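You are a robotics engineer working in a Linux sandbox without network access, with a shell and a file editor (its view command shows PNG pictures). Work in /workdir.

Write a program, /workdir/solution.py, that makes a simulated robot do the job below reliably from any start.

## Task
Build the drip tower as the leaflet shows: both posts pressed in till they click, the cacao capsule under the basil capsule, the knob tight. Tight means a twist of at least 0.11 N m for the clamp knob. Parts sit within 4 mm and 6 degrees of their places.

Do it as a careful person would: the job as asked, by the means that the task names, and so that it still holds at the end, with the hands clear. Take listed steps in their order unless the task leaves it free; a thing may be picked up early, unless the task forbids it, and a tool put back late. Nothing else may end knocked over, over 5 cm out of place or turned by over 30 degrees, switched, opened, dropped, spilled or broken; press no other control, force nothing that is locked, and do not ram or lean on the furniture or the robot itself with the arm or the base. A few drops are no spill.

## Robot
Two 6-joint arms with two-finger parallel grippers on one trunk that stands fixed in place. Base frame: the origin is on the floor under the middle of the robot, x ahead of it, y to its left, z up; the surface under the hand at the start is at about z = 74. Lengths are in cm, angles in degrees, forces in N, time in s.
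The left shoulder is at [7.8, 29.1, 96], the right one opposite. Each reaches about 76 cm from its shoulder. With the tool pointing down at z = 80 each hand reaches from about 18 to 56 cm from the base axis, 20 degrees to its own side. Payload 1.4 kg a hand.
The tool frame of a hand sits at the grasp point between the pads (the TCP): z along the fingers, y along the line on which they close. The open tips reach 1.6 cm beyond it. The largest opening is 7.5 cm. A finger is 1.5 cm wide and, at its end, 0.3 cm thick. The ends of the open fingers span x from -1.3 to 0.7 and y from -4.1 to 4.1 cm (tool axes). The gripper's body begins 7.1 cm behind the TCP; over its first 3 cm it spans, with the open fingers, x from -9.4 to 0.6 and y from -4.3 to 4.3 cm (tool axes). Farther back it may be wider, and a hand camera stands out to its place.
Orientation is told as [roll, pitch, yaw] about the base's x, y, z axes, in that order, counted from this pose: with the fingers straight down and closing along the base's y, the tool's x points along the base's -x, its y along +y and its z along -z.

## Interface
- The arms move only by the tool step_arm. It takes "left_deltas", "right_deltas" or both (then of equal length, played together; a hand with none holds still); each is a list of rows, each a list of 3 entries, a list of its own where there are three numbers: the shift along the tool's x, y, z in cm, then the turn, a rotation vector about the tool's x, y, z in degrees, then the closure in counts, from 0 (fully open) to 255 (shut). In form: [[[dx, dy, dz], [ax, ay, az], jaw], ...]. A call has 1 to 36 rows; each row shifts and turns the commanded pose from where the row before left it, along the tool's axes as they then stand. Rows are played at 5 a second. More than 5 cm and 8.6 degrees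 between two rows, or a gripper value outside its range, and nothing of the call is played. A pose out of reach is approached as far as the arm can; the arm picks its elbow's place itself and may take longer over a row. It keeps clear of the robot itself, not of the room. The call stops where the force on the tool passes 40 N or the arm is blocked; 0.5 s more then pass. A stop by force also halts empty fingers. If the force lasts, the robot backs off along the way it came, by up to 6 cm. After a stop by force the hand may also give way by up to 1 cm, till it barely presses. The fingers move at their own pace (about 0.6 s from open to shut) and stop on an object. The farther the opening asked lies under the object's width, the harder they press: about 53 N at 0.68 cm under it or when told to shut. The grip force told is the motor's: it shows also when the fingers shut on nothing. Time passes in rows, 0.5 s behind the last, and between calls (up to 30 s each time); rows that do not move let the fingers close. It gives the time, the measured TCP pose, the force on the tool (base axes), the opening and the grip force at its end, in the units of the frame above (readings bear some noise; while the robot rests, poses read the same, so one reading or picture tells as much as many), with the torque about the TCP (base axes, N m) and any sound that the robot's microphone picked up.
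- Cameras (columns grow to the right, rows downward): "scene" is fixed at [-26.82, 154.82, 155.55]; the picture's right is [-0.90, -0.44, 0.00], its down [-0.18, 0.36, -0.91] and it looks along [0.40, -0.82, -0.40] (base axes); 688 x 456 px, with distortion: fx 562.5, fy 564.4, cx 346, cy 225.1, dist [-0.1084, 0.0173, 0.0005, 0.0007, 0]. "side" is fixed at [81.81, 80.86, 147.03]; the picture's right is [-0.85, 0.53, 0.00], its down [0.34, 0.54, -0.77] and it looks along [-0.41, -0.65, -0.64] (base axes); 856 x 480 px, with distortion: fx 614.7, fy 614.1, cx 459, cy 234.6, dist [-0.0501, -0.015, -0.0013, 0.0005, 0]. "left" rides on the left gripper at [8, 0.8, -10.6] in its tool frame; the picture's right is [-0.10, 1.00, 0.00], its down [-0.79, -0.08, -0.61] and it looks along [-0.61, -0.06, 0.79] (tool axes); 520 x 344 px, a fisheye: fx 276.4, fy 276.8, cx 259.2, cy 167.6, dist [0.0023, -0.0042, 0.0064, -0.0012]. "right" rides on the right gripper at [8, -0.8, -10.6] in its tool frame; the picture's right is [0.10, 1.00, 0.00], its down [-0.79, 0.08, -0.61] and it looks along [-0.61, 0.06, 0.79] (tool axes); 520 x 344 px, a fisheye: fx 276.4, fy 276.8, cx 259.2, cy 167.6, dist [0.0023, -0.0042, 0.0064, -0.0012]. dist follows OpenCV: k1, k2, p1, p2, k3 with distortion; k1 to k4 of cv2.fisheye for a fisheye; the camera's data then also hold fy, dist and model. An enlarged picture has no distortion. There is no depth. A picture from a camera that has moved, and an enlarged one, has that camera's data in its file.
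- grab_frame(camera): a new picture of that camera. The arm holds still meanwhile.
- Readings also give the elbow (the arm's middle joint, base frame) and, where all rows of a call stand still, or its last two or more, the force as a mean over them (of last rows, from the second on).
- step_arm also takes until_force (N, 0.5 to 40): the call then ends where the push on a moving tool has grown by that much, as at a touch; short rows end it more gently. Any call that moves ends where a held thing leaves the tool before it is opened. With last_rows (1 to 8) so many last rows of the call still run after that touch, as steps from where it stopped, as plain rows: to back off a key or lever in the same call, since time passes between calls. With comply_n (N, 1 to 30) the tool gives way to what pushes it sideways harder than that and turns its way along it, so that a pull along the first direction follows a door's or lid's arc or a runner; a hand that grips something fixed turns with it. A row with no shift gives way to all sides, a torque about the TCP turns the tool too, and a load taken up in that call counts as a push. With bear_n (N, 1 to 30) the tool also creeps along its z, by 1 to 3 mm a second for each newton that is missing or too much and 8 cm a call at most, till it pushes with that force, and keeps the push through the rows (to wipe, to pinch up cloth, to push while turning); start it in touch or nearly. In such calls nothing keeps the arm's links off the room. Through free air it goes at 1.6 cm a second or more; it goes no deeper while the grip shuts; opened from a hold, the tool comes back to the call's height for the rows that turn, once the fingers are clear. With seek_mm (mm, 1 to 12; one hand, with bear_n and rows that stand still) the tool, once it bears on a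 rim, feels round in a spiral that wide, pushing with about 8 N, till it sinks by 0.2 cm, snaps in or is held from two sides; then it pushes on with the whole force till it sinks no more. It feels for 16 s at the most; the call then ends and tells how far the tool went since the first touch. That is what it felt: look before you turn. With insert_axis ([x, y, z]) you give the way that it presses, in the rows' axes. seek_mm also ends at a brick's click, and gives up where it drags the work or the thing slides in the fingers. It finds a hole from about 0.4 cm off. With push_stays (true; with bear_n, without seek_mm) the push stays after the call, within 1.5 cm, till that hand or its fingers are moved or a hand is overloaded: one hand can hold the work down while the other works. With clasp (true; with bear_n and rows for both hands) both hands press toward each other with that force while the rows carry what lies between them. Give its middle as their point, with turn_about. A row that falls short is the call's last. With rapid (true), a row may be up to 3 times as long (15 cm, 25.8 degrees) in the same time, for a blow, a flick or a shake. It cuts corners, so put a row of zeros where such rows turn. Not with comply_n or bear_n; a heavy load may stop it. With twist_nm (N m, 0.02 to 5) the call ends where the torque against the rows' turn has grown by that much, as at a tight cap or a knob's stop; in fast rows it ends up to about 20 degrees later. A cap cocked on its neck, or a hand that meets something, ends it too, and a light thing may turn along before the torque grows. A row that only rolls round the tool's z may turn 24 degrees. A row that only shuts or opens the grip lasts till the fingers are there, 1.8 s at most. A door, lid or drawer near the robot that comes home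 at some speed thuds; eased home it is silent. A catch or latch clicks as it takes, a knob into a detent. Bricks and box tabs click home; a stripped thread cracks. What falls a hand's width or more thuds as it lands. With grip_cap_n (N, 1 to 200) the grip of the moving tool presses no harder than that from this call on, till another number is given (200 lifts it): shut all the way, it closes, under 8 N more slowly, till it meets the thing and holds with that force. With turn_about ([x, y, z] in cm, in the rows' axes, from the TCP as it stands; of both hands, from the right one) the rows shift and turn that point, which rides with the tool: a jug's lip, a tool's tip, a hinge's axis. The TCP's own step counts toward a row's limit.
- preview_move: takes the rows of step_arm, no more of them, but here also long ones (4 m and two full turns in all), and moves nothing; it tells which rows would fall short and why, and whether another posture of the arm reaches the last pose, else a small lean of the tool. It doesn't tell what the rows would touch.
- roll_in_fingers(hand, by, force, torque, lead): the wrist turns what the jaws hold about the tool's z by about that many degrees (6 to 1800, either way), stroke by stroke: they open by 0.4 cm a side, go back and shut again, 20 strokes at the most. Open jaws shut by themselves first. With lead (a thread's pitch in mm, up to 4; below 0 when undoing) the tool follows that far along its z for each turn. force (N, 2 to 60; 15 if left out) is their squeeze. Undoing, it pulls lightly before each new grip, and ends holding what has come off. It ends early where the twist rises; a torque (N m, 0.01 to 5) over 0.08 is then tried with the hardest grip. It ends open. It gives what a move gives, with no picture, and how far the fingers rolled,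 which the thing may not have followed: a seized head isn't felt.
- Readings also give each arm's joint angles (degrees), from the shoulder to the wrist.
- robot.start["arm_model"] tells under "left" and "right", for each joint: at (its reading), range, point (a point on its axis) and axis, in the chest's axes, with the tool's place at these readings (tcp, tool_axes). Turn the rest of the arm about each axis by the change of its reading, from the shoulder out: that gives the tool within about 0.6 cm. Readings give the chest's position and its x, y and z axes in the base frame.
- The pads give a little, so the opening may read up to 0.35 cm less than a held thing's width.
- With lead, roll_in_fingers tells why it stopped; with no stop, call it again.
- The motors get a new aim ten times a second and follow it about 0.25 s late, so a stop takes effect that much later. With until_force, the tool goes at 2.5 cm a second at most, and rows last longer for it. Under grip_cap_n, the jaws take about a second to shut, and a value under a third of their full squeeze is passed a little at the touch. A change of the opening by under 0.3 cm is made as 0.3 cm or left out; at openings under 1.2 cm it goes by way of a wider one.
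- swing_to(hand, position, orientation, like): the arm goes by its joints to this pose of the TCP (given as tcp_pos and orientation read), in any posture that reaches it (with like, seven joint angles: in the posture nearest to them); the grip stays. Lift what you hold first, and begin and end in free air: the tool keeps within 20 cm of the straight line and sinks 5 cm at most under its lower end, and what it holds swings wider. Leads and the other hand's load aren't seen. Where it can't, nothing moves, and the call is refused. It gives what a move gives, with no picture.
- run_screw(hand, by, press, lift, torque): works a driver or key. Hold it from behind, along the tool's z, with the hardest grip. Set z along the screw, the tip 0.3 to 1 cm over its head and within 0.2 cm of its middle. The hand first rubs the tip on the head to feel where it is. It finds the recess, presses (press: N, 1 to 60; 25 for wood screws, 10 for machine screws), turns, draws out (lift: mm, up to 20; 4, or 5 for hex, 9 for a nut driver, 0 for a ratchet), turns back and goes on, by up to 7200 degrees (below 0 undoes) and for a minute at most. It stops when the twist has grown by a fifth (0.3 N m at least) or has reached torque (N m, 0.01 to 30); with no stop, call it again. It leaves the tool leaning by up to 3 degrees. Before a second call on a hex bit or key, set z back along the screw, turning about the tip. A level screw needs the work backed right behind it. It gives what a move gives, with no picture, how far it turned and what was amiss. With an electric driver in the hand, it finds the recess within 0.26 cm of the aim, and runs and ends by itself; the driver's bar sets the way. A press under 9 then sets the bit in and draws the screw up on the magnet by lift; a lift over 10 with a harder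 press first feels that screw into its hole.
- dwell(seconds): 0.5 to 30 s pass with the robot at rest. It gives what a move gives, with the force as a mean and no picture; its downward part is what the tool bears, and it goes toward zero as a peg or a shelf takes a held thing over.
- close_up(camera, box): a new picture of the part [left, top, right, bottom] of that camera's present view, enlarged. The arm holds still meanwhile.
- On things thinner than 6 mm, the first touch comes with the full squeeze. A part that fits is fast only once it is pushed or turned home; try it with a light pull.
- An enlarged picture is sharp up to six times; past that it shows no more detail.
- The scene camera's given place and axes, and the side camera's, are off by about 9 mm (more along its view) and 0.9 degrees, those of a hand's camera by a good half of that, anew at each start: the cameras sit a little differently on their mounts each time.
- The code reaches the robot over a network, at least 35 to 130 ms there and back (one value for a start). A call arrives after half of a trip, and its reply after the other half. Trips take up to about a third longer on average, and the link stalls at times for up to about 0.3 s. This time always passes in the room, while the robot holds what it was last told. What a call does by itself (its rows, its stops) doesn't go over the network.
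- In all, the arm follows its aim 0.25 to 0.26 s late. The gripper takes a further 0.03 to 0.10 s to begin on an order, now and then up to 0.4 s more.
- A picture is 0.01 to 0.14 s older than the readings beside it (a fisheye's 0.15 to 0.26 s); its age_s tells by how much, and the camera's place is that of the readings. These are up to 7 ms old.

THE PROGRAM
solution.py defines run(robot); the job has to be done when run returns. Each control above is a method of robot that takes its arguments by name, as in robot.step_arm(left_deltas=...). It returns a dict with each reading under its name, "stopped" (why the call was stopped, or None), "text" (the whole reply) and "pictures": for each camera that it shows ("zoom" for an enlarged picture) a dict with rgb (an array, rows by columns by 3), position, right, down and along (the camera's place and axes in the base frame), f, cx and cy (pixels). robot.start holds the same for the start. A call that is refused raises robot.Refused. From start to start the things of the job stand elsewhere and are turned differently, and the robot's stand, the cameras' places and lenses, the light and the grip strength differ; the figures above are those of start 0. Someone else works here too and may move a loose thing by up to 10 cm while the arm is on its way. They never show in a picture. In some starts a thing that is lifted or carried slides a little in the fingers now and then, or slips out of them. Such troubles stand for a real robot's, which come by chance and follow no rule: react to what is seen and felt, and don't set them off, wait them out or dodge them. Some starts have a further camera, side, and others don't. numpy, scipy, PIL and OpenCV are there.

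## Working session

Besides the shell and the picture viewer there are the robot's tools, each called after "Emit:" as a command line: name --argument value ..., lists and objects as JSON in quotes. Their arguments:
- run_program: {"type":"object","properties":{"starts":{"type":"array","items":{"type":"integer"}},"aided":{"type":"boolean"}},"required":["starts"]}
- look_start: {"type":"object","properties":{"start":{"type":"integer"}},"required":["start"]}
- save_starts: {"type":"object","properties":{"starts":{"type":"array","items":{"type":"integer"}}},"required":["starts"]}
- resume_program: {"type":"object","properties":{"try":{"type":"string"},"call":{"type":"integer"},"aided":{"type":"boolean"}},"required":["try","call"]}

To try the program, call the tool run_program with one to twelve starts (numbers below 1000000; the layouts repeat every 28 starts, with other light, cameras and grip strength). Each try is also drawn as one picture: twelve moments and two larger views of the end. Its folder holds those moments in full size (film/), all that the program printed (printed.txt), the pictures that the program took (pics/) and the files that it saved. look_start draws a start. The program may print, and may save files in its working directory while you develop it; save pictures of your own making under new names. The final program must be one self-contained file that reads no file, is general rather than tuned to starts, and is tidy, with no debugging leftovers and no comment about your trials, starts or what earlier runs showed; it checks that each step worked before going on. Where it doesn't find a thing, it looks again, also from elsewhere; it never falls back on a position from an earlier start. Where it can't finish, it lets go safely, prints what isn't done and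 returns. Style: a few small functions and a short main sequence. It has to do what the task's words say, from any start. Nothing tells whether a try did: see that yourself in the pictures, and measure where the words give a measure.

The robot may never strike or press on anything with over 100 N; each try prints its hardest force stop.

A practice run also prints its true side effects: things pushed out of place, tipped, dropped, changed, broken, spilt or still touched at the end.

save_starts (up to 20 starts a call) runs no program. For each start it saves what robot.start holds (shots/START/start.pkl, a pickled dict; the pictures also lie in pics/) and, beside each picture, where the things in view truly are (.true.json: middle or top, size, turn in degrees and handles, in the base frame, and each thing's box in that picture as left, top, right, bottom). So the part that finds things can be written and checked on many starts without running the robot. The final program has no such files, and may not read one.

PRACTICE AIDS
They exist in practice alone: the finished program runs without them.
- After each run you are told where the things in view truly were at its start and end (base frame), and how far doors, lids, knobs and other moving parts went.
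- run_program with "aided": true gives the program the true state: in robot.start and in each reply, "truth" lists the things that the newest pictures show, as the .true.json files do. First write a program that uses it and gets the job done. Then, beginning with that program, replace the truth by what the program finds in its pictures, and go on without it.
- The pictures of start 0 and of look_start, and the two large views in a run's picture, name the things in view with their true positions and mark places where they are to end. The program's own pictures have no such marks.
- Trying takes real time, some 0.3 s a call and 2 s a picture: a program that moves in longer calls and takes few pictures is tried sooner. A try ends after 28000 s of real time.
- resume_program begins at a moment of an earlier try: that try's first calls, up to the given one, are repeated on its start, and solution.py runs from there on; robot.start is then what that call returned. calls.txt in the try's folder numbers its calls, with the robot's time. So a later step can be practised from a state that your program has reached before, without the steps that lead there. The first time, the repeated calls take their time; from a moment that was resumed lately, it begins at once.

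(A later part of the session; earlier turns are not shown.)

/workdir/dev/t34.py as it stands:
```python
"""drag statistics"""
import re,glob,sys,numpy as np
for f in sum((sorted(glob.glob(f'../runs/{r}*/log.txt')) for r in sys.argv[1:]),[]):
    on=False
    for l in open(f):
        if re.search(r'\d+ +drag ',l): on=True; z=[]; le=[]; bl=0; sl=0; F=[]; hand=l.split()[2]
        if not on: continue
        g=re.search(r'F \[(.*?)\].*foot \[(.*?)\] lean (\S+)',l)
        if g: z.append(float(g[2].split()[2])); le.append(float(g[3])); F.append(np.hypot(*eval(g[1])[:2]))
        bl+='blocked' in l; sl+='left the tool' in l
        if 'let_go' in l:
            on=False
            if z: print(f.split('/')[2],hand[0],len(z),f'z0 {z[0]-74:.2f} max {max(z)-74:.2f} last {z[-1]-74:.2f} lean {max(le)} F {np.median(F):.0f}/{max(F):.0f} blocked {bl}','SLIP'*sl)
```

Emit:
run_program --starts '[63,38,23,24,27,36,43,44,46]'

```text
start 63: the program ran to its end; ended at 2819 s after 1637 calls; force stops 1, the hardest at 250 N; side effects: none; picture: runs/026_start63/film.png
truly, at the start (base frame, cm): tower base middle [70.7, 6.0, 75.5], turned -88.0 degrees; small flask middle [35.9, 9.4, 77.2], turned -19.0 degrees; drip funnel middle [55.4, 29.1, 79.1], turned -108.0 degrees; small ring arm middle [49.7, 0.7, 74.8], turned -10.0 degrees; large ring arm middle [45.9, -21.1, 74.8], turned -100.0 degrees; infusion glass middle [71.8, 37.1, 77.4], turned 64.0 degrees; stem filter middle [50.1, 12.2, 77.6], turned 89.0 degrees; cacao capsule middle [36.8, -33.2, 75.1], turned 93.0 degrees; basil capsule middle [32.4, -10.6, 75.1], turned -124.0 degrees; drip spreader middle [35.5, 20.6, 74.8], turned -91.0 degrees; rum reservoir middle [37.1, 29.9, 77.7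], turned 102.0 degrees; reservoir lid middle [44.5, 27.5, 74.8], turned -67.0 degrees; valve needle middle [61.7, -24.7, 78.5], turned -100.0 degrees; long post middle [64.0, -11.8, 84.0], turned -100.0 degrees; short post middle [62.8, -18.2, 83.0], turned -100.0 degrees; clamp knob middle [44.1, -34.9, 75.3], turned 151.0 degrees
truly, at the end (base frame, cm): tower base middle [40.8, -4.8, 75.5], turned -169.0 degrees; small flask middle [37.4, -5.6, 79.6], turned -19.0 degrees; drip funnel middle [37.4, -5.7, 83.5], turned -150.0 degrees; small ring arm middle [40.6, -5.0, 89.2], turned -167.0 degrees; large ring arm middle [40.4, -5.0, 99.3], turned -168.0 degrees; infusion glass middle [37.5, -5.8, 89.4], turned 13.0 degrees; stem filter middle [37.5, -5.9, 90.9], turned 84.0 degrees; cacao capsule middle [37.5, -5.8, 88.8], turned 119.0 degrees; basil capsule middle [37.4, -5.9, 91.0], turned -91.0 degrees; drip spreader middle [37.4, -5.9, 93.0], turned -124.0 degrees; rum reservoir middle [34.0, 20.1, 74.3], turned 102.0 degrees; reservoir lid middle [44.5, 27.5, 74.8], turned -67.0 degrees; valve needle middle [61.7, -24.7, 78.5], turned -100.0 degrees; long post middle [45.7, -3.8, 82.5], turned -78.0 degrees; short post middle [45.6, -3.8, 94.7], turned -78.0 degrees; clamp knob middle [45.6, -3.8, 101.4], turned -170.0 degrees
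small flask: the basil capsule is not where it was
cacao capsule: the cacao capsule does not go in
rum reservoir: stopped in row 5 (left hand): the held thing left the tool; the commanded pose is now the measured one
rum reservoir: the rum reservoir cannot be found
rum reservoir: the rum reservoir cannot be found
rum reservoir: the rum reservoir cannot be found
rum reservoir: the rum reservoir cannot be found
rum reservoir: stopped in row 1 (right hand): the force on the tool passed its limit at 250 N (the readings are from after the stop); the commanded pose is now the measured one
rum reservoir: the rum reservoir is not where it was
rum reservoir: there is no free way for the right arm
rum reservoir: there is no free way for the right arm
ended: Trouble('the rum reservoir could not be built in')
12 built; calls 1637 wall 4441 cpu 367 MB 381

start 38: the program ran to its end; ended at 1248 s after 786 calls; force stops 0; side effects: none; picture: runs/026_start38/film.png
truly, at the start (base frame, cm): tower base middle [63.1, 3.7, 75.5], turned 22.0 degrees; small flask middle [42.6, -1.7, 77.2], turned -8.0 degrees; drip funnel middle [59.1, 20.1, 79.1], turned -95.0 degrees; small ring arm middle [43.7, -16.5, 74.8], turned 111.0 degrees; large ring arm middle [57.8, -25.8, 74.8], turned -91.0 degrees; infusion glass middle [49.7, 41.1, 77.4], turned 86.0 degrees; stem filter middle [42.3, 29.8, 77.6], turned 9.0 degrees; cacao capsule middle [47.3, -45.2, 75.1], turned 6.0 degrees; basil capsule middle [39.0, -31.7, 75.1], turned -15.0 degrees; drip spreader middle [45.1, 10.9, 74.8], turned -154.0 degrees; rum reservoir middle [44.0, 20.7, 77.7], turned -79.0 degrees; reservoir lid middle [70.9, 22.2, 74.8], turned -42.0 degrees; valve needle middle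 [67.8, -33.1, 78.5], turned -111.0 degrees; long post middle [72.4, -20.9, 84.0], turned -111.0 degrees; short post middle [70.1, -27.0, 83.0], turned -111.0 degrees; clamp knob middle [48.2, -35.4, 75.3], turned 97.0 degrees
truly, at the end (base frame, cm): tower base middle [59.9, -0.1, 75.5], turned 100.0 degrees; small flask middle [32.7, 13.3, 77.2], turned 7.0 degrees; drip funnel middle [59.1, 20.1, 79.1], turned -95.0 degrees; small ring arm middle [43.7, -16.5, 74.8], turned 111.0 degrees; large ring arm middle [57.8, -25.8, 74.8], turned -91.0 degrees; infusion glass middle [49.7, 41.1, 77.4], turned 86.0 degrees; stem filter middle [42.3, 29.8, 77.6], turned 9.0 degrees; cacao capsule middle [47.3, -45.2, 75.1], turned 6.0 degrees; basil capsule middle [39.0, -31.7, 75.1], turned -15.0 degrees; drip spreader middle [45.1, 10.9, 74.8], turned -154.0 degrees; rum reservoir middle [44.0, 20.7, 77.7], turned -79.0 degrees; reservoir lid middle [70.9, 22.2, 74.8], turned -42.0 degrees; valve needle middle [67.8, -33.1, 78.5], turned -111.0 degrees; long post middle [72.4, -20.9, 84.0], turned -111.0 degrees; short post middle [70.1, -27.0, 83.0], turned -111.0 degrees; clamp knob middle [48.2, -35.4, 75.3], turned 97.0 degrees
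ended: Trouble('the small flask could not be built in')
0 built; calls 786 wall 1029 cpu 89 MB 387

start 23: the program ran to its end; ended at 1975 s after 1149 calls; force stops 0; side effects: none; picture: runs/026_start23/film.png
truly, at the start (base frame, cm): tower base middle [52.9, -2.0, 75.5], turned -92.0 degrees; small flask middle [38.8, 11.8, 77.2], turned 156.0 degrees; drip funnel middle [64.5, 20.1, 79.1], turned -73.0 degrees; small ring arm middle [41.0, -18.5, 74.8], turned -12.0 degrees; large ring arm middle [68.0, -4.3, 74.8], turned 66.0 degrees; infusion glass middle [36.6, 39.0, 77.4], turned -150.0 degrees; stem filter middle [42.1, -7.9, 77.6], turned 162.0 degrees; cacao capsule middle [53.2, -33.6, 75.1], turned 95.0 degrees; basil capsule middle [53.3, -43.5, 75.1], turned -10.0 degrees; drip spreader middle [44.8, 24.4, 74.8], turned 82.0 degrees; rum reservoir middle [50.3, 44.8, 77.7], turned 163.0 degrees; reservoir lid middle [48.3, 37.3, 74.8], turned 152.0 degrees; valve needle middle [67.5, -32.1, 78.5], turned -109.0 degrees; long post middle [71.8, -19.7, 84.0], turned -109.0 degrees; short post middle [69.6, -25.9, 83.0], turned -109.0 degrees; clamp knob middle [41.7, -32.2, 75.3], turned 129.0 degrees
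truly, at the end (base frame, cm): tower base middle [37.5, -4.7, 75.5], turned -172.0 degrees; small flask middle [34.1, -5.3, 79.6], turned 135.0 degrees; drip funnel middle [34.1, -5.3, 83.5], turned -113.0 degrees; small ring arm middle [37.3, -4.7, 89.3], turned -172.0 degrees; large ring arm middle [37.2, -4.7, 99.3], turned -173.0 degrees; infusion glass middle [34.1, -5.2, 89.5], turned 143.0 degrees; stem filter middle [34.1, -5.3, 91.0], turned 171.0 degrees; cacao capsule middle [34.1, -5.3, 88.9], turned 132.0 degrees; basil capsule middle [34.1, -5.3, 91.0], turned 47.0 degrees; drip spreader middle [34.1, -5.2, 93.1], turned 29.0 degrees; rum reservoir middle [34.0, -5.1, 100.0], turned 96.0 degrees; reservoir lid middle [34.1, -5.2, 103.9], turned 85.0 degrees; valve needle middle [34.1, -5.2, 102.3], turned -66.0 degrees; long post middle [42.5, -4.0, 82.5], turned -82.0 degrees; short post middle [42.4, -4.0, 94.7], turned -82.0 degrees; clamp knob middle [42.4, -4.0, 101.4], turned 150.0 degrees
large ring arm: there is no free way for the right arm
finished
15 built; calls 1149 wall 2469 cpu 96 MB 389

start 24: the program ran to its end; ended at 914 s after 584 calls; force stops 0; side effects: none; picture: runs/026_start24/film.png
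truly, at the start (base frame, cm): tower base middle [51.1, 11.4, 75.5], turned 92.0 degrees; small flask middle [28.4, 18.1, 77.2], turned -41.0 degrees; drip funnel middle [51.0, 33.8, 79.1], turned -96.0 degrees; small ring arm middle [32.9, -31.5, 74.8], turned -144.0 degrees; large ring arm middle [33.3, 3.2, 74.8], turned -68.0 degrees; infusion glass middle [58.9, 35.2, 77.4], turned -88.0 degrees; stem filter middle [34.3, 27.7, 77.6], turned -143.0 degrees; cacao capsule middle [60.8, -10.4, 75.1], turned -124.0 degrees; basil capsule middle [61.4, -20.6, 75.1], turned -35.0 degrees; drip spreader middle [30.0, 41.7, 74.8], turned 41.0 degrees; rum reservoir middle [45.8, 59.1, 77.7], turned 68.0 degrees; reservoir lid middle [72.3, 38.1, 74.8], turned -88.0 degrees; valve needle middle [53.2, -17.6, 78.5], turned -90.0 degrees; long post middle [53.2, -4.5, 84.0], turned -90.0 degrees; short post middle [53.2, -11.0, 83.0], turned -90.0 degrees; clamp knob middle [23.7, -11.4, 75.3], turned 14.0 degrees
truly, at the end (base frame, cm): tower base middle [36.8, -1.4, 75.5], turned 178.0 degrees; small flask middle [33.4, -1.2, 79.6], turned -58.0 degrees; drip funnel middle [33.5, -1.2, 83.5], turned -152.0 degrees; small ring arm middle [36.6, -1.5, 89.3], turned 179.0 degrees; large ring arm middle [36.2, -16.7, 74.8], turned -180.0 degrees; infusion glass middle [33.4, -1.4, 89.5], turned -148.0 degrees; stem filter middle [33.3, -1.3, 91.0], turned 169.0 degrees; cacao capsule middle [33.3, -1.4, 88.9], turned -81.0 degrees; basil capsule middle [61.4, -20.6, 75.1], turned -35.0 degrees; drip spreader middle [30.0, 41.7, 74.8], turned 41.0 degrees; rum reservoir middle [45.8, 59.1, 77.7], turned 68.0 degrees; reservoir lid middle [72.3, 38.1, 74.8], turned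 -88.0 degrees; valve needle middle [53.2, -17.6, 78.5], turned -90.0 degrees; long post middle [41.8, -1.5, 82.5], turned -91.0 degrees; short post middle [41.8, -1.5, 94.7], turned -91.0 degrees; clamp knob middle [23.7, -11.4, 75.3], turned 14.0 degrees
cacao capsule: the cacao capsule cannot be taken from where it is
cacao capsule: the cacao capsule cannot be taken from where it is
cacao capsule: the cacao capsule cannot be taken from where it is
cacao capsule: the cacao capsule cannot be taken from where it is
cacao capsule: the cacao capsule cannot be taken from where it is
cacao capsule: the cacao capsule cannot be taken from where it is
cacao capsule: the cacao capsule cannot be taken from where it is
cacao capsule: the cacao capsule cannot be taken from where it is
cacao capsule: the cacao capsule cannot be taken from where it is
ended: Trouble('the cacao capsule could not be built in')
7 built; calls 584 wall 960 cpu 79 MB 389

start 27: the program ran to its end; ended at 1665 s after 999 calls; force stops 0; side effects: none; picture: runs/026_start27/film.png
truly, at the start (base frame, cm): tower base middle [38.5, -2.5, 75.5], turned 152.0 degrees; small flask middle [34.2, 14.1, 77.2], turned -145.0 degrees; drip funnel middle [56.9, 18.1, 79.1], turned -85.0 degrees; small ring arm middle [31.9, -24.5, 74.8], turned 65.0 degrees; large ring arm middle [57.4, -3.7, 74.8], turned 91.0 degrees; infusion glass middle [62.2, 42.7, 77.4], turned -59.0 degrees; stem filter middle [44.5, 14.3, 77.6], turned -91.0 degrees; cacao capsule middle [49.3, -49.4, 75.1], turned -72.0 degrees; basil capsule middle [68.0, -29.6, 75.1], turned -135.0 degrees; drip spreader middle [38.4, 46.3, 74.8], turned -91.0 degrees; rum reservoir middle [42.0, 33.0, 77.7], turned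 57.0 degrees; reservoir lid middle [27.8, 28.9, 74.8], turned 131.0 degrees; valve needle middle [49.0, -33.3, 78.5], turned -78.0 degrees; long post middle [46.2, -20.5, 84.0], turned -78.0 degrees; short post middle [47.6, -26.8, 83.0], turned -78.0 degrees; clamp knob middle [46.4, -40.6, 75.3], turned 140.0 degrees
truly, at the end (base frame, cm): tower base middle [38.9, -4.1, 75.5], turned 174.0 degrees; small flask middle [35.4, -3.6, 79.6], turned -167.0 degrees; drip funnel middle [35.5, -3.6, 83.5], turned -126.0 degrees; small ring arm middle [38.7, -4.2, 89.3], turned 175.0 degrees; large ring arm middle [38.6, -4.0, 99.3], turned 173.0 degrees; infusion glass middle [35.5, -3.9, 89.5], turned -124.0 degrees; stem filter middle [35.4, -3.8, 91.0], turned -114.0 degrees; cacao capsule middle [35.4, -3.9, 88.9], turned 9.0 degrees; basil capsule middle [35.4, -3.8, 91.0], turned -64.0 degrees; drip spreader middle [35.5, -3.8, 93.1], turned -158.0 degrees; rum reservoir middle [35.5, -3.6, 100.0], turned 4.0 degrees; reservoir lid middle [35.5, -3.6, 103.9], turned 93.0 degrees; valve needle middle [35.5, -3.7, 102.3], turned -37.0 degrees; long post middle [43.9, -4.7, 82.5], turned -95.0 degrees; short post middle [43.9, -4.7, 94.7], turned -96.0 degrees; clamp knob middle [43.9, -4.7, 101.4], turned 157.0 degrees
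finished
15 built; calls 999 wall 2263 cpu 108 MB 391

start 36: the program ran to its end; ended at 1896 s after 1086 calls; force stops 0; side effects: none; picture: runs/026_start36/film.png
truly, at the start (base frame, cm): tower base middle [56.4, -2.9, 75.5], turned -180.0 degrees; small flask middle [33.2, 7.8, 77.2], turned 162.0 degrees; drip funnel middle [59.3, 10.4, 79.1], turned -82.0 degrees; small ring arm middle [31.4, -18.7, 74.8], turned 98.0 degrees; large ring arm middle [45.3, -28.9, 74.8], turned 162.0 degrees; infusion glass middle [41.6, 29.2, 77.4], turned -125.0 degrees; stem filter middle [38.6, -4.7, 77.6], turned -45.0 degrees; cacao capsule middle [67.5, -19.3, 75.1], turned -169.0 degrees; basil capsule middle [39.8, -43.7, 75.1], turned -144.0 degrees; drip spreader middle [46.0, 9.9, 74.8], turned -157.0 degrees; rum reservoir middle [54.3, 41.4, 77.7], turned -37.0 degrees; reservoir lid middle [43.1, 18.8, 74.8], turned 151.0 degrees; valve needle middle [58.2, -37.6, 78.5], turned -90.0 degrees; long post middle [58.2, -24.5, 84.0], turned -90.0 degrees; short post middle [58.2, -31.0, 83.0], turned -90.0 degrees; clamp knob middle [50.8, -18.1, 75.3], turned -56.0 degrees
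truly, at the end (base frame, cm): tower base middle [40.2, -3.9, 75.5], turned -176.0 degrees; small flask middle [36.9, -4.2, 79.6], turned 151.0 degrees; drip funnel middle [37.0, -4.2, 83.5], turned -100.0 degrees; small ring arm middle [40.0, -3.9, 89.3], turned -176.0 degrees; large ring arm middle [39.9, -3.9, 99.3], turned -176.0 degrees; infusion glass middle [36.8, -4.1, 89.5], turned 179.0 degrees; stem filter middle [36.7, -4.0, 91.0], turned -42.0 degrees; cacao capsule middle [36.8, -4.1, 88.9], turned -119.0 degrees; basil capsule middle [36.8, -4.1, 91.0], turned -82.0 degrees; drip spreader middle [36.8, -4.0, 93.1], turned -170.0 degrees; rum reservoir middle [36.7, -4.2, 100.0], turned -110.0 degrees; reservoir lid middle [36.7, -4.3, 103.9], turned 154.0 degrees; valve needle middle [36.7, -4.3, 102.3], turned -41.0 degrees; long post middle [45.2, -3.6, 82.5], turned -86.0 degrees; short post middle [45.2, -3.6, 94.7], turned -86.0 degrees; clamp knob middle [45.2, -3.6, 101.4], turned -63.0 degrees
small flask: the stem filter is not where it was
finished
15 built; calls 1086 wall 2461 cpu 112 MB 395

start 43: the program ran to its end; ended at 1796 s after 1043 calls; force stops 0; side effects: none; picture: runs/026_start43/film.png
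truly, at the start (base frame, cm): tower base middle [52.0, 2.2, 75.5], turned 75.0 degrees; small flask middle [31.1, 28.7, 77.2], turned 66.0 degrees; drip funnel middle [57.2, 23.0, 79.1], turned -90.0 degrees; small ring arm middle [33.0, -12.6, 74.8], turned 154.0 degrees; large ring arm middle [47.1, -18.8, 74.8], turned -100.0 degrees; infusion glass middle [66.3, 44.6, 77.4], turned -47.0 degrees; stem filter middle [65.5, 8.3, 77.6], turned -115.0 degrees; cacao capsule middle [51.1, -34.0, 75.1], turned -57.0 degrees; basil capsule middle [35.3, -28.5, 75.1], turned 25.0 degrees; drip spreader middle [43.8, 40.2, 74.8], turned 26.0 degrees; rum reservoir middle [47.0, 28.7, 77.7], turned 128.0 degrees; reservoir lid middle [35.0, 9.7, 74.8], turned 95.0 degrees; valve needle middle [66.8, -17.6, 78.5], turned -86.0 degrees; long post middle [65.9, -4.6, 84.0], turned -86.0 degrees; short post middle [66.3, -11.1, 83.0], turned -86.0 degrees; clamp knob middle [30.1, -35.5, 75.3], turned 148.0 degrees
truly, at the end (base frame, cm): tower base middle [39.1, 0.1, 75.5], turned 166.0 degrees; small flask middle [35.8, 0.9, 79.6], turned 22.0 degrees; drip funnel middle [35.9, 0.9, 83.5], turned -134.0 degrees; small ring arm middle [38.9, 0.2, 89.3], turned 166.0 degrees; large ring arm middle [38.8, 0.2, 99.3], turned 166.0 degrees; infusion glass middle [35.8, 1.0, 89.5], turned -105.0 degrees; stem filter middle [35.8, 1.0, 91.0], turned -146.0 degrees; cacao capsule middle [35.8, 0.9, 88.9], turned 3.0 degrees; basil capsule middle [35.7, 1.0, 91.0], turned 71.0 degrees; drip spreader middle [35.8, 1.0, 93.1], turned -31.0 degrees; rum reservoir middle [35.8, 1.1, 100.0], turned 81.0 degrees; reservoir lid middle [35.8, 1.1, 103.9], turned 65.0 degrees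; valve needle middle [35.8, 1.2, 102.3], turned -42.0 degrees; long post middle [44.0, -1.1, 82.5], turned -14.0 degrees; short post middle [44.0, -1.1, 94.7], turned -14.0 degrees; clamp knob middle [44.0, -1.1, 101.4], turned -139.0 degrees
finished
15 built; calls 1043 wall 2394 cpu 138 MB 368

start 44: the program ran to its end; ended at 1857 s after 1085 calls; force stops 0; side effects: none; picture: runs/026_start44/film.png
truly, at the start (base frame, cm): tower base middle [46.9, 14.9, 75.5], turned -85.0 degrees; small flask middle [28.9, 10.3, 77.2], turned 117.0 degrees; drip funnel middle [50.0, 37.0, 79.1], turned -94.0 degrees; small ring arm middle [30.6, -13.6, 74.8], turned -91.0 degrees; large ring arm middle [42.4, -5.8, 74.8], turned 108.0 degrees; infusion glass middle [61.7, 31.0, 77.4], turned -25.0 degrees; stem filter middle [21.8, 40.2, 77.6], turned 145.0 degrees; cacao capsule middle [61.2, 5.1, 75.1], turned -7.0 degrees; basil capsule middle [36.0, -33.2, 75.1], turned -88.0 degrees; drip spreader middle [35.9, 54.8, 74.8], turned -169.0 degrees; rum reservoir middle [31.9, 43.0, 77.7], turned -63.0 degrees; reservoir lid middle [30.0, 32.3, 74.8], turned -92.0 degrees; valve needle middle [54.1, -17.6, 78.5], turned -87.0 degrees; long post middle [53.3, -4.5, 84.0], turned -87.0 degrees; short post middle [53.7, -11.0, 83.0], turned -87.0 degrees; clamp knob middle [26.9, -28.5, 75.3], turned -28.0 degrees
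truly, at the end (base frame, cm): tower base middle [36.6, -2.7, 75.5], turned -166.0 degrees; small flask middle [33.3, -3.4, 79.6], turned 101.0 degrees; drip funnel middle [33.4, -3.4, 83.5], turned -152.0 degrees; small ring arm middle [36.4, -2.7, 89.3], turned -167.0 degrees; large ring arm middle [36.3, -2.7, 99.3], turned -168.0 degrees; infusion glass middle [33.3, -3.5, 89.5], turned -87.0 degrees; stem filter middle [33.2, -3.6, 91.0], turned 24.0 degrees; cacao capsule middle [33.2, -3.6, 88.9], turned -28.0 degrees; basil capsule middle [33.1, -3.5, 91.0], turned -35.0 degrees; drip spreader middle [33.2, -3.6, 93.1], turned 115.0 degrees; rum reservoir middle [33.3, -3.3, 100.0], turned -157.0 degrees; reservoir lid middle [33.3, -3.3, 103.9], turned 163.0 degrees; valve needle middle [33.3, -3.3, 102.3], turned -61.0 degrees; long post middle [41.5, -1.5, 82.5], turned -77.0 degrees; short post middle [41.5, -1.5, 94.7], turned -77.0 degrees; clamp knob middle [41.5, -1.5, 101.4], turned -19.0 degrees
finished
15 built; calls 1085 wall 2303 cpu 77 MB 385

start 46: the program ran to its end; ended at 1856 s after 1073 calls; force stops 0; side effects: none; picture: runs/026_start46/film.png
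truly, at the start (base frame, cm): tower base middle [53.1, 0.2, 75.5], turned -105.0 degrees; small flask middle [53.7, 23.5, 77.2], turned 6.0 degrees; drip funnel middle [67.2, 19.5, 79.1], turned -87.0 degrees; small ring arm middle [31.9, -28.6, 74.8], turned -69.0 degrees; large ring arm middle [45.3, -25.0, 74.8], turned -76.0 degrees; infusion glass middle [68.2, 5.8, 77.4], turned -73.0 degrees; stem filter middle [29.7, 9.4, 77.6], turned 139.0 degrees; cacao capsule middle [32.4, -2.6, 75.1], turned 153.0 degrees; basil capsule middle [33.3, -42.4, 75.1], turned -157.0 degrees; drip spreader middle [33.3, 38.6, 74.8], turned 93.0 degrees; rum reservoir middle [57.9, 38.9, 77.7], turned -118.0 degrees; reservoir lid middle [52.0, 43.1, 74.8], turned 13.0 degrees; valve needle middle [56.3, -31.7, 78.5], turned -117.0 degrees; long post middle [62.1, -20.0, 84.0], turned -117.0 degrees; short post middle [59.2, -25.8, 83.0], turned -117.0 degrees; clamp knob middle [34.8, -14.2, 75.3], turned -100.0 degrees
truly, at the end (base frame, cm): tower base middle [40.8, -2.7, 75.5], turned -170.0 degrees; small flask middle [37.5, -3.4, 79.6], turned -39.0 degrees; drip funnel middle [37.6, -3.4, 83.5], turned -125.0 degrees; small ring arm middle [40.7, -2.8, 89.3], turned -169.0 degrees; large ring arm middle [40.5, -2.8, 99.3], turned -169.0 degrees; infusion glass middle [37.5, -3.5, 89.5], turned -107.0 degrees; stem filter middle [37.5, -3.5, 91.0], turned 118.0 degrees; cacao capsule middle [37.4, -3.5, 88.9], turned 147.0 degrees; basil capsule middle [37.4, -3.5, 91.0], turned -75.0 degrees; drip spreader middle [37.5, -3.6, 93.1], turned 22.0 degrees; rum reservoir middle [37.5, -3.4, 100.0], turned 178.0 degrees; reservoir lid middle [37.5, -3.3, 103.9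], turned -52.0 degrees; valve needle middle [37.5, -3.3, 102.3], turned -62.0 degrees; long post middle [45.8, -1.8, 82.5], turned -79.0 degrees; short post middle [45.7, -1.8, 94.7], turned -79.0 degrees; clamp knob middle [45.7, -1.8, 101.4], turned -119.0 degrees
small ring arm: stopped in row 4 (right hand): the held thing left the tool; the commanded pose is now the measured one
finished
15 built; calls 1073 wall 2493 cpu 80 MB 383
```

```bash
cd /workdir/dev; W=170 ./lg 026_start38 118 215 | head -90
```

```text
 121 look left flas:.90/101
 122 advance small flask
 122 drag tower base right tilt45 cost6.0
 126 look right base:.86/167 funn:.67/44 rack:.93/32
 128 push [-.05 -.06 .07 .17 -.33 .4] F [2.0, 1.8, 2.9] w 6.2 z 77.73 
 131 push [.17 -.37 -.19 -1.79 .3 -2.] F [-.4, 1.1, 3.2] w 5.06 z 77.72 foot [64.63 3.55 74.01] lean .3
 132 push [.16 -.33 -.1 -1.43 .2 -1.57] F [4.1, 4.1, 1.8] w 5.06 z 77.78 foot [64.63 3.41 74.06] lean .2
 133 push [.18 -.25 -.12 -1.5 .37 -1.65] F [4.0, 2.9, 2.2] w 5.08 z 77.78 foot [64.69 3.2 74.08] lean .4
 134 push [.14 -.28 -.15 -1.35 .32 -1.6] F [-6.4, -2.9, 3.8] w 5.08 z 77.73 foot [64.7 3.05 74.01] lean .4
 135 push [.15 -.12 -.11 -1.12 .01 -1.12] F [-3.2, -1.2, 3.1] w 5.08 z 77.76 foot [64.75 2.79 74.03] lean .0
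 136 push [.15 -.24 -.09 -.77 .08 -.86] F [-3.0, -1.6, 4.4] w 5.1 z 77.77 foot [64.68 2.69 74.04] lean .1
 137 push [.18 -.13 -.06 -1.07 .47 -.92] F [-1.5, -.5, 3.5] w 5.1 z 77.82 foot [64.73 2.47 74.14] lean .5
 138 push [.1 -.12 -.02 -.94 .43 -.7] F [-1.8, -.5, 3.9] w 5.08 z 77.79 foot [64.72 2.22 74.11] lean .5
 139 push [.13 -.2 -.07 -.86 .35 -.55] F [-5.8, -2.3, 4.3] w 5.08 z 77.78 foot [64.65 2.08 74.09] lean .4
 140 push [-.01 .07 .06 -1.37 .31 -.84] F [-.8, -.5, 4.6] w 5.08 z 77.77 foot [64.81 1.55 74.09] lean .5
 141 push [.17 -.2 -.1 -.62 .76 -.4] F [-3.5, -1.9, 4.4] w 5.08 z 77.79 foot [64.64 1.61 74.14] lean .8
 142 let_go right 5.08
 147 look right base:.84/183 rack:.78/34
 147 base [64.91 1.07] 69 wanted [64.58 1.25 77.05] 
 148 advance small flask
 148 drag tower base right tilt50 cost6.6
 151 look right base:.88/178
 153 push [.06 -.15 -.03 .27 -.48 -.45] F [-1.5, -1.7, 2.8] w 5.39 z 77.69 
 156 push [-.3 -.45 .29 -1.91 -.39 -2.55] F [-2.5, -.7, 2.1] w 4.29 z 77.69 foot [64.53 1.52 74.07] lean .8
 157 push [-.27 -.34 .24 -2. -.42 -3.22] F [-3.7, .2, 1.7] w 4.29 z 77.67 foot [64.38 1.48 74.11] lean 1.2
 158 push [-.23 -.37 .25 -2.29 -.5 -3.94] F [3.8, 3.8, .5] w 4.31 z 77.71 foot [64.32 1.51 74.21] lean 1.6
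 159 push [-.14 -.24 .25 -2.4 -.53 -3.68] F [-5.9, -.5, 3.1] w 4.29 z 77.78 foot [64.26 1.36 74.23] lean 1.4
 160 push [-.16 -.37 .35 -2.27 -.33 -4.11] F [-5.6, -1.1, 3.3] w 4.31 z 77.84 foot [64.18 1.4 74.35] lean 1.7
 161 !! Stopped stopped in row 13 (right hand): the held thing left the tool; the commanded pose is now the measured one
 162 let_go right 4.28
 167 look right base:.83/211 rack:.83/48
 167 base [64.8 1.19] 71 wanted [57.53 -1.75 154.64] 
 168 advance small flask
 168 drag tower base left tilt40 cost2.9
 172 look left base:.86/193
 174 push [.12 -.06 .32 .07 -.53 .2] F [-4.5, .8, 3.2] w 4.6 z 78.08 
 177 push [.55 -.05 -.35 -1.62 .23 -1.52] F [8.2, -1.9, 1.3] w 3.48 z 78.18 foot [64.47 .8 74.13] lean .4
 178 push [.53 -.2 -.37 -1.74 -.12 -1.29] F [-5.7, 3.4, 3.0] w 3.48 z 78.14 foot [64.36 .75 74.12] lean .5
 179 push [.58 -.18 -.29 -1.73 -.48 -1.39] F [-6.0, 4.1, 5.1] w 3.48 z 78.24 foot [64.14 .72 74.2] lean .6
 180 push [.77 -.24 -.43 -2.05 -.46 -1.38] F [.9, 1.5, 4.6] w 3.5 z 78.24 foot [64.13 .69 74.25] lean .8
 181 push [.66 -.16 -.11 -1.83 -1.22 -1.] F [4.4, -.2, 3.3] w 3.5 z 78.42 foot [63.77 .61 74.43] lean 1.4
 182 push [.74 -.17 -.23 -1.57 -1.78 -.91] F [-5.1, 3.0, 3.4] w 3.5 z 78.37 foot [63.56 .56 74.35] lean 1.9
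 183 push [.86 -.13 -.25 -1.29 -1.05 -1.62] F [-2.6, 1.4, 2.1] w 3.5 z 78.44 foot [63.41 .51 74.33] lean 1.0
 184 push [.86 -.1 -.14 -.95 -1.01 -2.18] F [-5.4, 4.3, 4.0] w 3.48 z 78.52 foot [63.15 .47 74.32] lean 1.2
 185 !! Stopped stopped in row 19 (left hand): the held thing left the tool; the commanded pose is now the measured one
 186 let_go left 3.50
 191 look left base:.89/194
 191 base [61.97 .46] 88 wanted [58.64 -1.18 141.66] 
 192 advance small flask
 192 drag tower base left tilt35 cost2.5
 195 look left base:.89/187
 197 push [-.24 .2 .5 -.69 -1. -.22] F [-5.0, 3.1, 5.8] w 4.53 z 78.07 
 200 push [.68 .01 -.39 -1.38 1.19 -1.41] F [.1, 3.0, 2.3] w 3.52 z 78.16 foot [62.62 .26 74.14] lean 1.3
 201 push [.41 -.24 -.07 -1.25 .11 -1.17] F [1.3, 2.4, 3.4] w 3.52 z 78.25 foot [62.55 .2 74.22] lean .4
 202 push [.47 -.2 -.06 -1.21 .12 -1.29] F [3.2, 3.8, 4.2] w 3.52 z 78.30 foot [62.47 .09 74.26] lean .3
 203 push [.64 -.23 -.09 -1.08 .51 -1.11] F [-.4, 5.9, 4.6] w 3.52 z 78.37 foot [62.64 .05 74.33] lean .6
 204 push [.65 -.26 .02 -.9 .4 -1.03] F [.8, 5.5, 4.4] w 3.54 z 78.47 foot [62.7 .02 74.42] lean .4
 205 push [.75 -.33 .03 -.22 .49 -1.23] F [1.6, 3.0, 4.4] w 3.54 z 78.53 foot [62.72 .1 74.38] lean .7
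 206 !! Stopped stopped in row 4 (left hand): the held thing left the tool; the commanded pose is now the measured one
 207 let_go left 3.50
 212 look left base:.88/200
 212 base [61. -.38] 99 wanted [61.97 -1.39 130.15] 
 213 advance small flask
 213 drag tower base left tilt35 cost2.0
```

```bash
cd /workdir/dev; W=170 ./lg 026_start24 505 572 | grep -v " push "| head -50
```

```text
 510 lowered to .01 [.06 .11] 
 510 let_go left .50
 515 look left glas:.76/80 filt:.96/27 base:.96/12 flas:.94/19 funn:.89/29 post:1.00/23 post:.99/19 arm:.92/92
 516 look right glas:.87/98 filt:.00/9 funn:.92/22 arm:.95/67
 516 seated stem filter True [-.01 -.06 .07] lean .8 yaw 134.9 z 87.42 
 517 advance stem filter
 517 advance cacao capsule
 517 take cacao capsule right tilt35 cost4.6
 521 look right caps:1.01/32
 524 look right caps:.00/7 rack:.99/10
 530 look right caps:1.01/27
 530 held w 4.28 f 14.1 [-.22 -.02 -.07 -.29 .59 -.1]
 530 insert right cacao capsule
 533 line_up right cacao capsule
 535 look left filt:.92/11 caps:.95/28 glas:.85/57 arm:.91/10
 536 look right filt:.89/16 caps:.94/57 glas:.75/79 post:1.00/15 post:.87/54 arm:.86/70
 540 drop [.01 .1 -.37] x 4 -> [-.03 -.1 -.17]
 542 look left filt:.95/11 caps:.89/28 glas:.86/54
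 543 look right filt:.88/16 caps:.95/56 glas:.79/74 post:1.01/14 post:.90/51 arm:.87/70
 544 drop [-.08 -.05 -.2] x 1 -> [-.04 .04 .08]
 546 look left filt:.90/11 caps:.92/26 glas:.83/54
 547 look right filt:.89/14 caps:.93/56 glas:.79/71 post:1.00/13 post:.88/50 arm:.86/69
 552 lowered to .16 [.03 .04] 
 552 let_go right 4.28
 557 look left filt:.71/11 caps:.40/59 funn:.94/24 glas:.43/85 arm:.39/64
 558 look right filt:.57/19 caps:.29/46 funn:.82/25 glas:.31/96 post:.88/25 post:1.00/15 arm:.55/90
 562 look left filt:.66/17 caps:.43/41 flas:.48/35 funn:.51/51 glas:.23/105 post:.06/31 post:.00/12 arm:.45/90
 563 look right filt:.26/25 caps:.67/46 base:.97/32 flas:.90/27 funn:.78/33 glas:.35/79 post:1.01/12 arm:.34/71
 563 seated cacao capsule True [.14 .24 -.67] lean 4.4 yaw -.2 z 87.74 
 564 advance cacao capsule
 564 set_aside cacao capsule
 564 !! Trouble the cacao capsule cannot be taken from where it is
 564 clear_hands
 566 advance cacao capsule
 566 set_aside cacao capsule
 566 !! Trouble the cacao capsule cannot be taken from where it is
 566 clear_hands
 568 advance cacao capsule
 568 set_aside cacao capsule
 568 !! Trouble the cacao capsule cannot be taken from where it is
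 568 clear_hands
 570 advance cacao capsule
 570 set_aside cacao capsule
 570 !! Trouble the cacao capsule cannot be taken from where it is
 570 clear_hands
 572 advance cacao capsule
 572 set_aside cacao capsule
 572 !! Trouble the cacao capsule cannot be taken from where it is
 572 clear_hands
```

```bash
cd /workdir/dev; export OMP_NUM_THREADS=1; K=0.9 C=3 python view.py 026_start24 546 557 562 547 558 563
```

```text
(no output)
```

View /workdir/tmp/a.png

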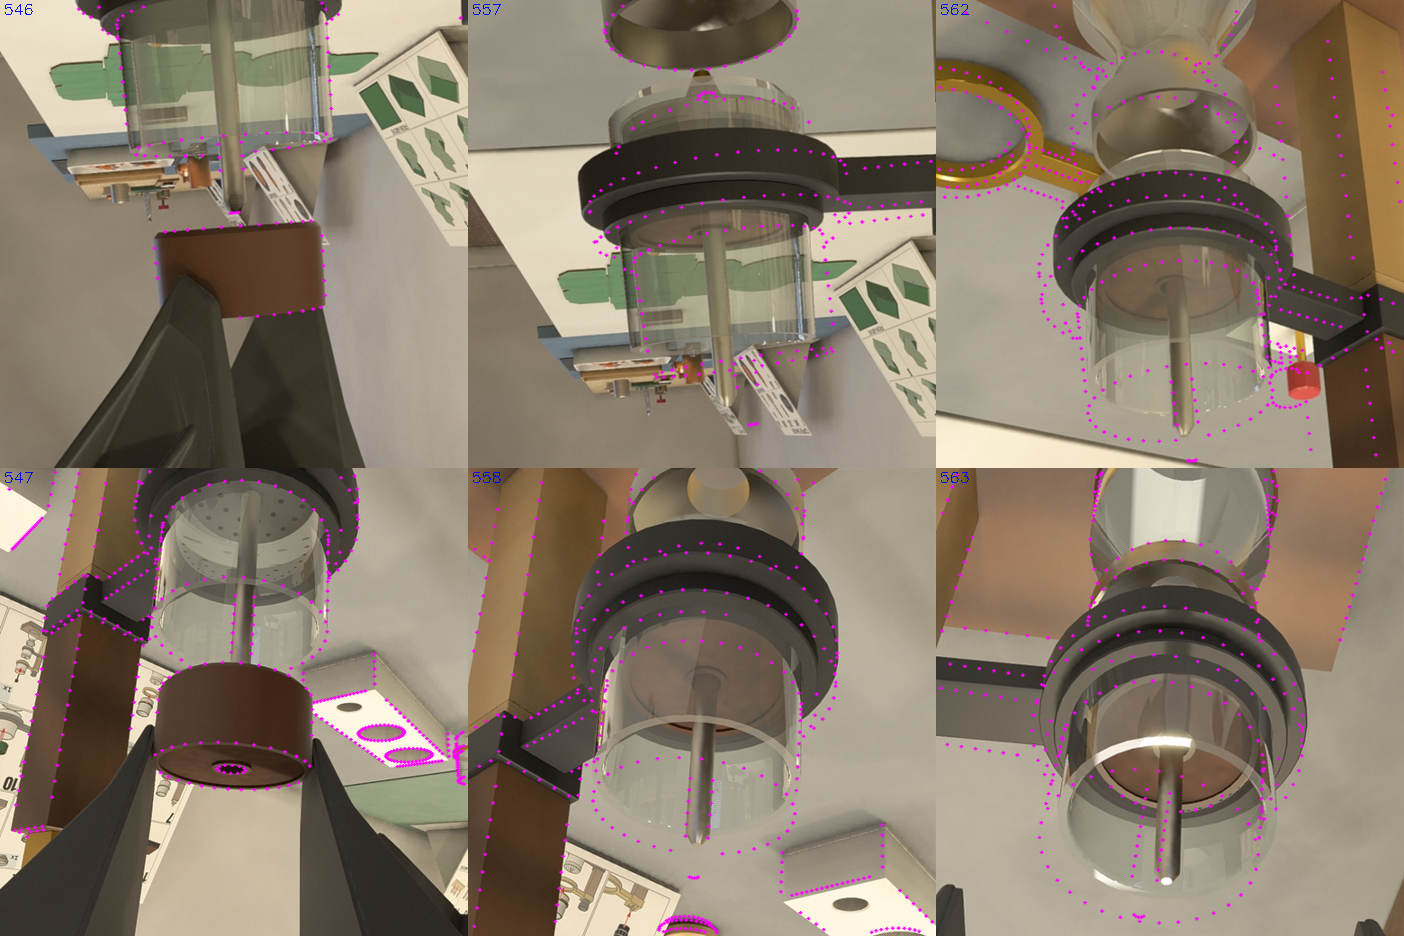

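```bash
cd /workdir/dev; python t34.py 025 026 | awk '{print}' | grep -v start38 ; python t34.py 026_start38 | head -14; ./lg 026_start38 213 800 | grep -E "drag|base \[" | head -24
```

```text
025_start20 l 29 z0 0.02 max 0.17 last 0.17 lean 2.1 F 13/16 blocked 4 
025_start21 l 12 z0 -0.05 max 0.12 last 0.12 lean 2.0 F 11/14 blocked 4 SLIP
025_start21 r 4 z0 0.22 max 0.22 last 0.18 lean 2.2 F 10/12 blocked 7 SLIP
025_start21 r 24 z0 0.05 max 0.05 last -0.13 lean 0.9 F 11/14 blocked 0 
025_start21 r 6 z0 0.11 max 0.12 last 0.09 lean 1.2 F 8/9 blocked 0 
025_start22 l 28 z0 0.08 max 0.16 last -0.06 lean 1.7 F 11/17 blocked 0 
025_start23 r 23 z0 0.03 max 0.08 last -0.14 lean 1.2 F 11/14 blocked 2 
025_start24 l 28 z0 0.09 max 0.10 last 0.07 lean 1.0 F 12/14 blocked 1 
025_start25 r 21 z0 0.05 max 0.05 last -0.07 lean 1.1 F 8/10 blocked 0 
025_start25 r 6 z0 0.04 max 0.06 last 0.05 lean 0.8 F 7/10 blocked 0 
025_start26 l 9 z0 0.06 max 0.10 last 0.03 lean 3.8 F 13/15 blocked 16 
025_start27 r 9 z0 -0.05 max 0.03 last -0.05 lean 1.0 F 8/11 blocked 0 
026_start23 t 26 z0 0.03 max 0.11 last -0.08 lean 2.5 F 2/8 blocked 0 
026_start24 t 29 z0 0.06 max 0.08 last 0.03 lean 1.9 F 3/6 blocked 0 
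026_start27 t 10 z0 0.01 max 0.18 last 0.07 lean 1.5 F 2/5 blocked 0 
026_start36 t 22 z0 0.08 max 0.23 last -0.23 lean 5.2 F 2/10 blocked 0 
026_start43 t 24 z0 0.06 max 0.09 last -0.02 lean 1.4 F 2/8 blocked 0 
026_start43 t 6 z0 0.06 max 0.16 last 0.03 lean 1.2 F 3/6 blocked 0 
026_start44 t 27 z0 0.03 max 0.11 last 0.09 lean 1.7 F 4/8 blocked 0 
026_start44 t 12 z0 -0.01 max 0.08 last 0.04 lean 1.0 F 3/7 blocked 0 
026_start46 t 22 z0 0.05 max 0.16 last -0.11 lean 3.1 F 2/10 blocked 0 
026_start63 t 9 z0 0.12 max 0.24 last 0.24 lean 1.4 F 4/9 blocked 0 SLIP
026_start63 t 10 z0 0.07 max 0.35 last 0.35 lean 2.5 F 5/9 blocked 0 SLIP
026_start63 t 34 z0 0.04 max 0.55 last 0.42 lean 3.1 F 4/12 blocked 0 
026_start38 t 11 z0 0.01 max 0.14 last 0.14 lean 0.8 F 3/7 blocked 0 
026_start38 t 5 z0 0.07 max 0.35 last 0.35 lean 1.7 F 5/6 blocked 0 SLIP
026_start38 t 8 z0 0.13 max 0.43 last 0.32 lean 1.9 F 6/8 blocked 0 SLIP
026_start38 t 6 z0 0.14 max 0.42 last 0.38 lean 1.3 F 4/6 blocked 0 SLIP
026_start38 t 2 z0 0.07 max 0.37 last 0.37 lean 1.2 F 7/9 blocked 0 SLIP
026_start38 t 2 z0 0.19 max 0.47 last 0.47 lean 1.0 F 5/5 blocked 0 SLIP
026_start38 t 2 z0 0.13 max 0.35 last 0.35 lean 1.0 F 5/6 blocked 0 SLIP
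026_start38 t 1 z0 0.12 max 0.12 last 0.12 lean 1.7 F 4/4 blocked 0 SLIP
026_start38 t 1 z0 0.16 max 0.16 last 0.16 lean 1.6 F 1/1 blocked 0 SLIP
026_start38 t 1 z0 0.08 max 0.08 last 0.08 lean 2.1 F 3/3 blocked 0 SLIP
026_start38 t 2 z0 0.15 max 0.33 last 0.33 lean 0.9 F 3/5 blocked 0 SLIP
026_start38 t 2 z0 0.16 max 0.43 last 0.43 lean 1.7 F 5/8 blocked 0 SLIP
026_start38 t 1 z0 0.25 max 0.25 last 0.25 lean 0.9 F 5/5 blocked 0 SLIP
026_start38 t 1 z0 0.06 max 0.06 last 0.06 lean 1.5 F 2/2 blocked 0 SLIP
 213 drag tower base left tilt35 cost2.0
 229 base [61.15 -.22] 99 wanted [61. -3.11 165.74] 
 230 drag tower base left tilt35 cost2.0
 246 base [61.11 -.24] 99 wanted [61.15 -3.08 166.08] 
 247 drag tower base left tilt35 cost2.0
 263 base [61.17 -.24] 99 wanted [61.11 -3.08 165.98] 
 264 drag tower base left tilt30 cost1.6
 279 base [61.17 -.25] 99 wanted [37.64 -1.03 177.6] 
 280 drag tower base left tilt30 cost1.6
 295 base [61.16 -.23] 99 wanted [37.64 -1.03 177.6] 
 296 drag tower base left tilt30 cost1.6
 311 base [61.13 -.25] 99 wanted [37.64 -1.03 177.6] 
 312 drag tower base left tilt35 cost2.0
 328 base [61.2 -.22] 99 wanted [61.13 -3.08 166.08] 
 329 drag tower base left tilt30 cost1.6
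 345 base [61.14 -.22] 99 wanted [37.64 -1.03 177.6] 
 346 drag tower base left tilt35 cost2.0
 361 base [61.15 -.25] 99 wanted [61.14 -3.08 166.13] 
 362 drag tower base left tilt30 cost1.6
 377 base [61.18 -.24] 99 wanted [37.64 -1.03 177.6] 
 378 drag tower base left tilt30 cost1.6
 394 base [61.18 -.26] 99 wanted [37.64 -1.03 177.6] 
 395 drag tower base left tilt30 cost1.6
 410 base [61.16 -.24] 99 wanted [37.64 -1.03 177.6] 
```

```bash
cd /workdir/dev; W=200 ./lg 026_start63 1000 1700 | grep -v " push " | grep -A200 -m1 "advance rum" | grep -vE "clear_hands|advance" | head -70
```

```text
1133 take rum reservoir left tilt30 cost2.2
1137 look left rese:.87/120 lid:.93/11
1140 look left rese:.89/120 lid:.94/10
1147 look left rese:.82/92
1147 held w 5.67 f 20.9 [.3 .04 .23 .07 .12 -.37]
1147 insert left rum reservoir
1148 !! Stopped stopped in row 5 (left hand): the held thing left the tool; the commanded pose is now the measured one
1149 let_go left .09
1153 search rum reservoir
1153 search_round rum reservoir
1169 missing [('rum reservoir', .39, array([35., 35., 74.]))] leaning []
1169 survey_all
1232 missing [('rum reservoir', .72, array([87., -7., 78.]))] leaning []
1232 search_round rum reservoir
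1247 missing [('rum reservoir', .38, array([85., -1., 78.]))] leaning []
1247 !! Trouble the rum reservoir cannot be found
1249 search rum reservoir
1249 search_round rum reservoir
1264 missing [('rum reservoir', .38, array([85., -1., 78.]))] leaning []
1264 survey_all
1332 missing [('rum reservoir', .38, array([85., -1., 78.]))] leaning []
1332 !! Trouble the rum reservoir cannot be found
1334 search rum reservoir
1334 search_round rum reservoir
1349 missing [('rum reservoir', .4, array([85., -1., 78.]))] leaning []
1349 survey_all
1417 missing [('rum reservoir', .76, array([35., 6., 74.]))] leaning []
1417 search_round rum reservoir
1432 missing [('rum reservoir', 0, 0)] leaning []
1432 !! Trouble the rum reservoir cannot be found
1434 search rum reservoir
1434 search_round rum reservoir
1449 missing [('rum reservoir', 0, 0)] leaning []
1449 survey_all
1517 missing [('rum reservoir', .79, array([35., 5., 74.]))] leaning []
1517 search_round rum reservoir
1532 missing [('tower base', .76, array([19., 19., 84.])), ('rum reservoir', .62, array([43., -9., 74.]))] leaning []
1532 !! Trouble the rum reservoir cannot be found
1534 search tower base
1534 search_round tower base
1550 missing [('tower base', .76, array([19., 19., 84.])), ('rum reservoir', .62, array([43., -9., 74.]))] leaning []
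1550 search_round tower base
1551 survey_all
1608 missing [] leaning [('tower base', 175), ('rum reservoir', 20)]
1608 take rum reservoir right tilt30 cost1.9
1612 look right rese:.23/119 flas:.24/19
1613 look right rese:.73/122 flas:.41/18 funn:.16/22 glas:.05/28 arm:.07/28
1616 look right rese:.73/120 flas:.09/18
1619 !! Stopped stopped in row 1 (right hand): the force on the tool passed its limit at 250 N (the readings are from after the stop); the commanded pose is now the measured one
1621 let_go right 7.06
1622 TEXT ['the right forearm leant on something, up to 6 N']
1623 TEXT ['the right forearm leant on something, up to 5 N']
1624 TEXT ['the right forearm leant on something, up to 10 N', 'heard: snap']
1624 take rum reservoir right tilt30 cost2.1
1627 look right rese:.04/122
1628 look right rese:.20/118 flas:.45/21
1628 !! Lost the rum reservoir is not where it was
1630 let_go right 7.45
1633 search rum reservoir
1633 search_round rum reservoir
1633 survey_all
1633 !! Trouble there is no free way for the right arm
1635 search rum reservoir
1635 search_round rum reservoir
1635 survey_all
1635 !! Trouble there is no free way for the right arm
1637 Traceback (most recent call last):
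```

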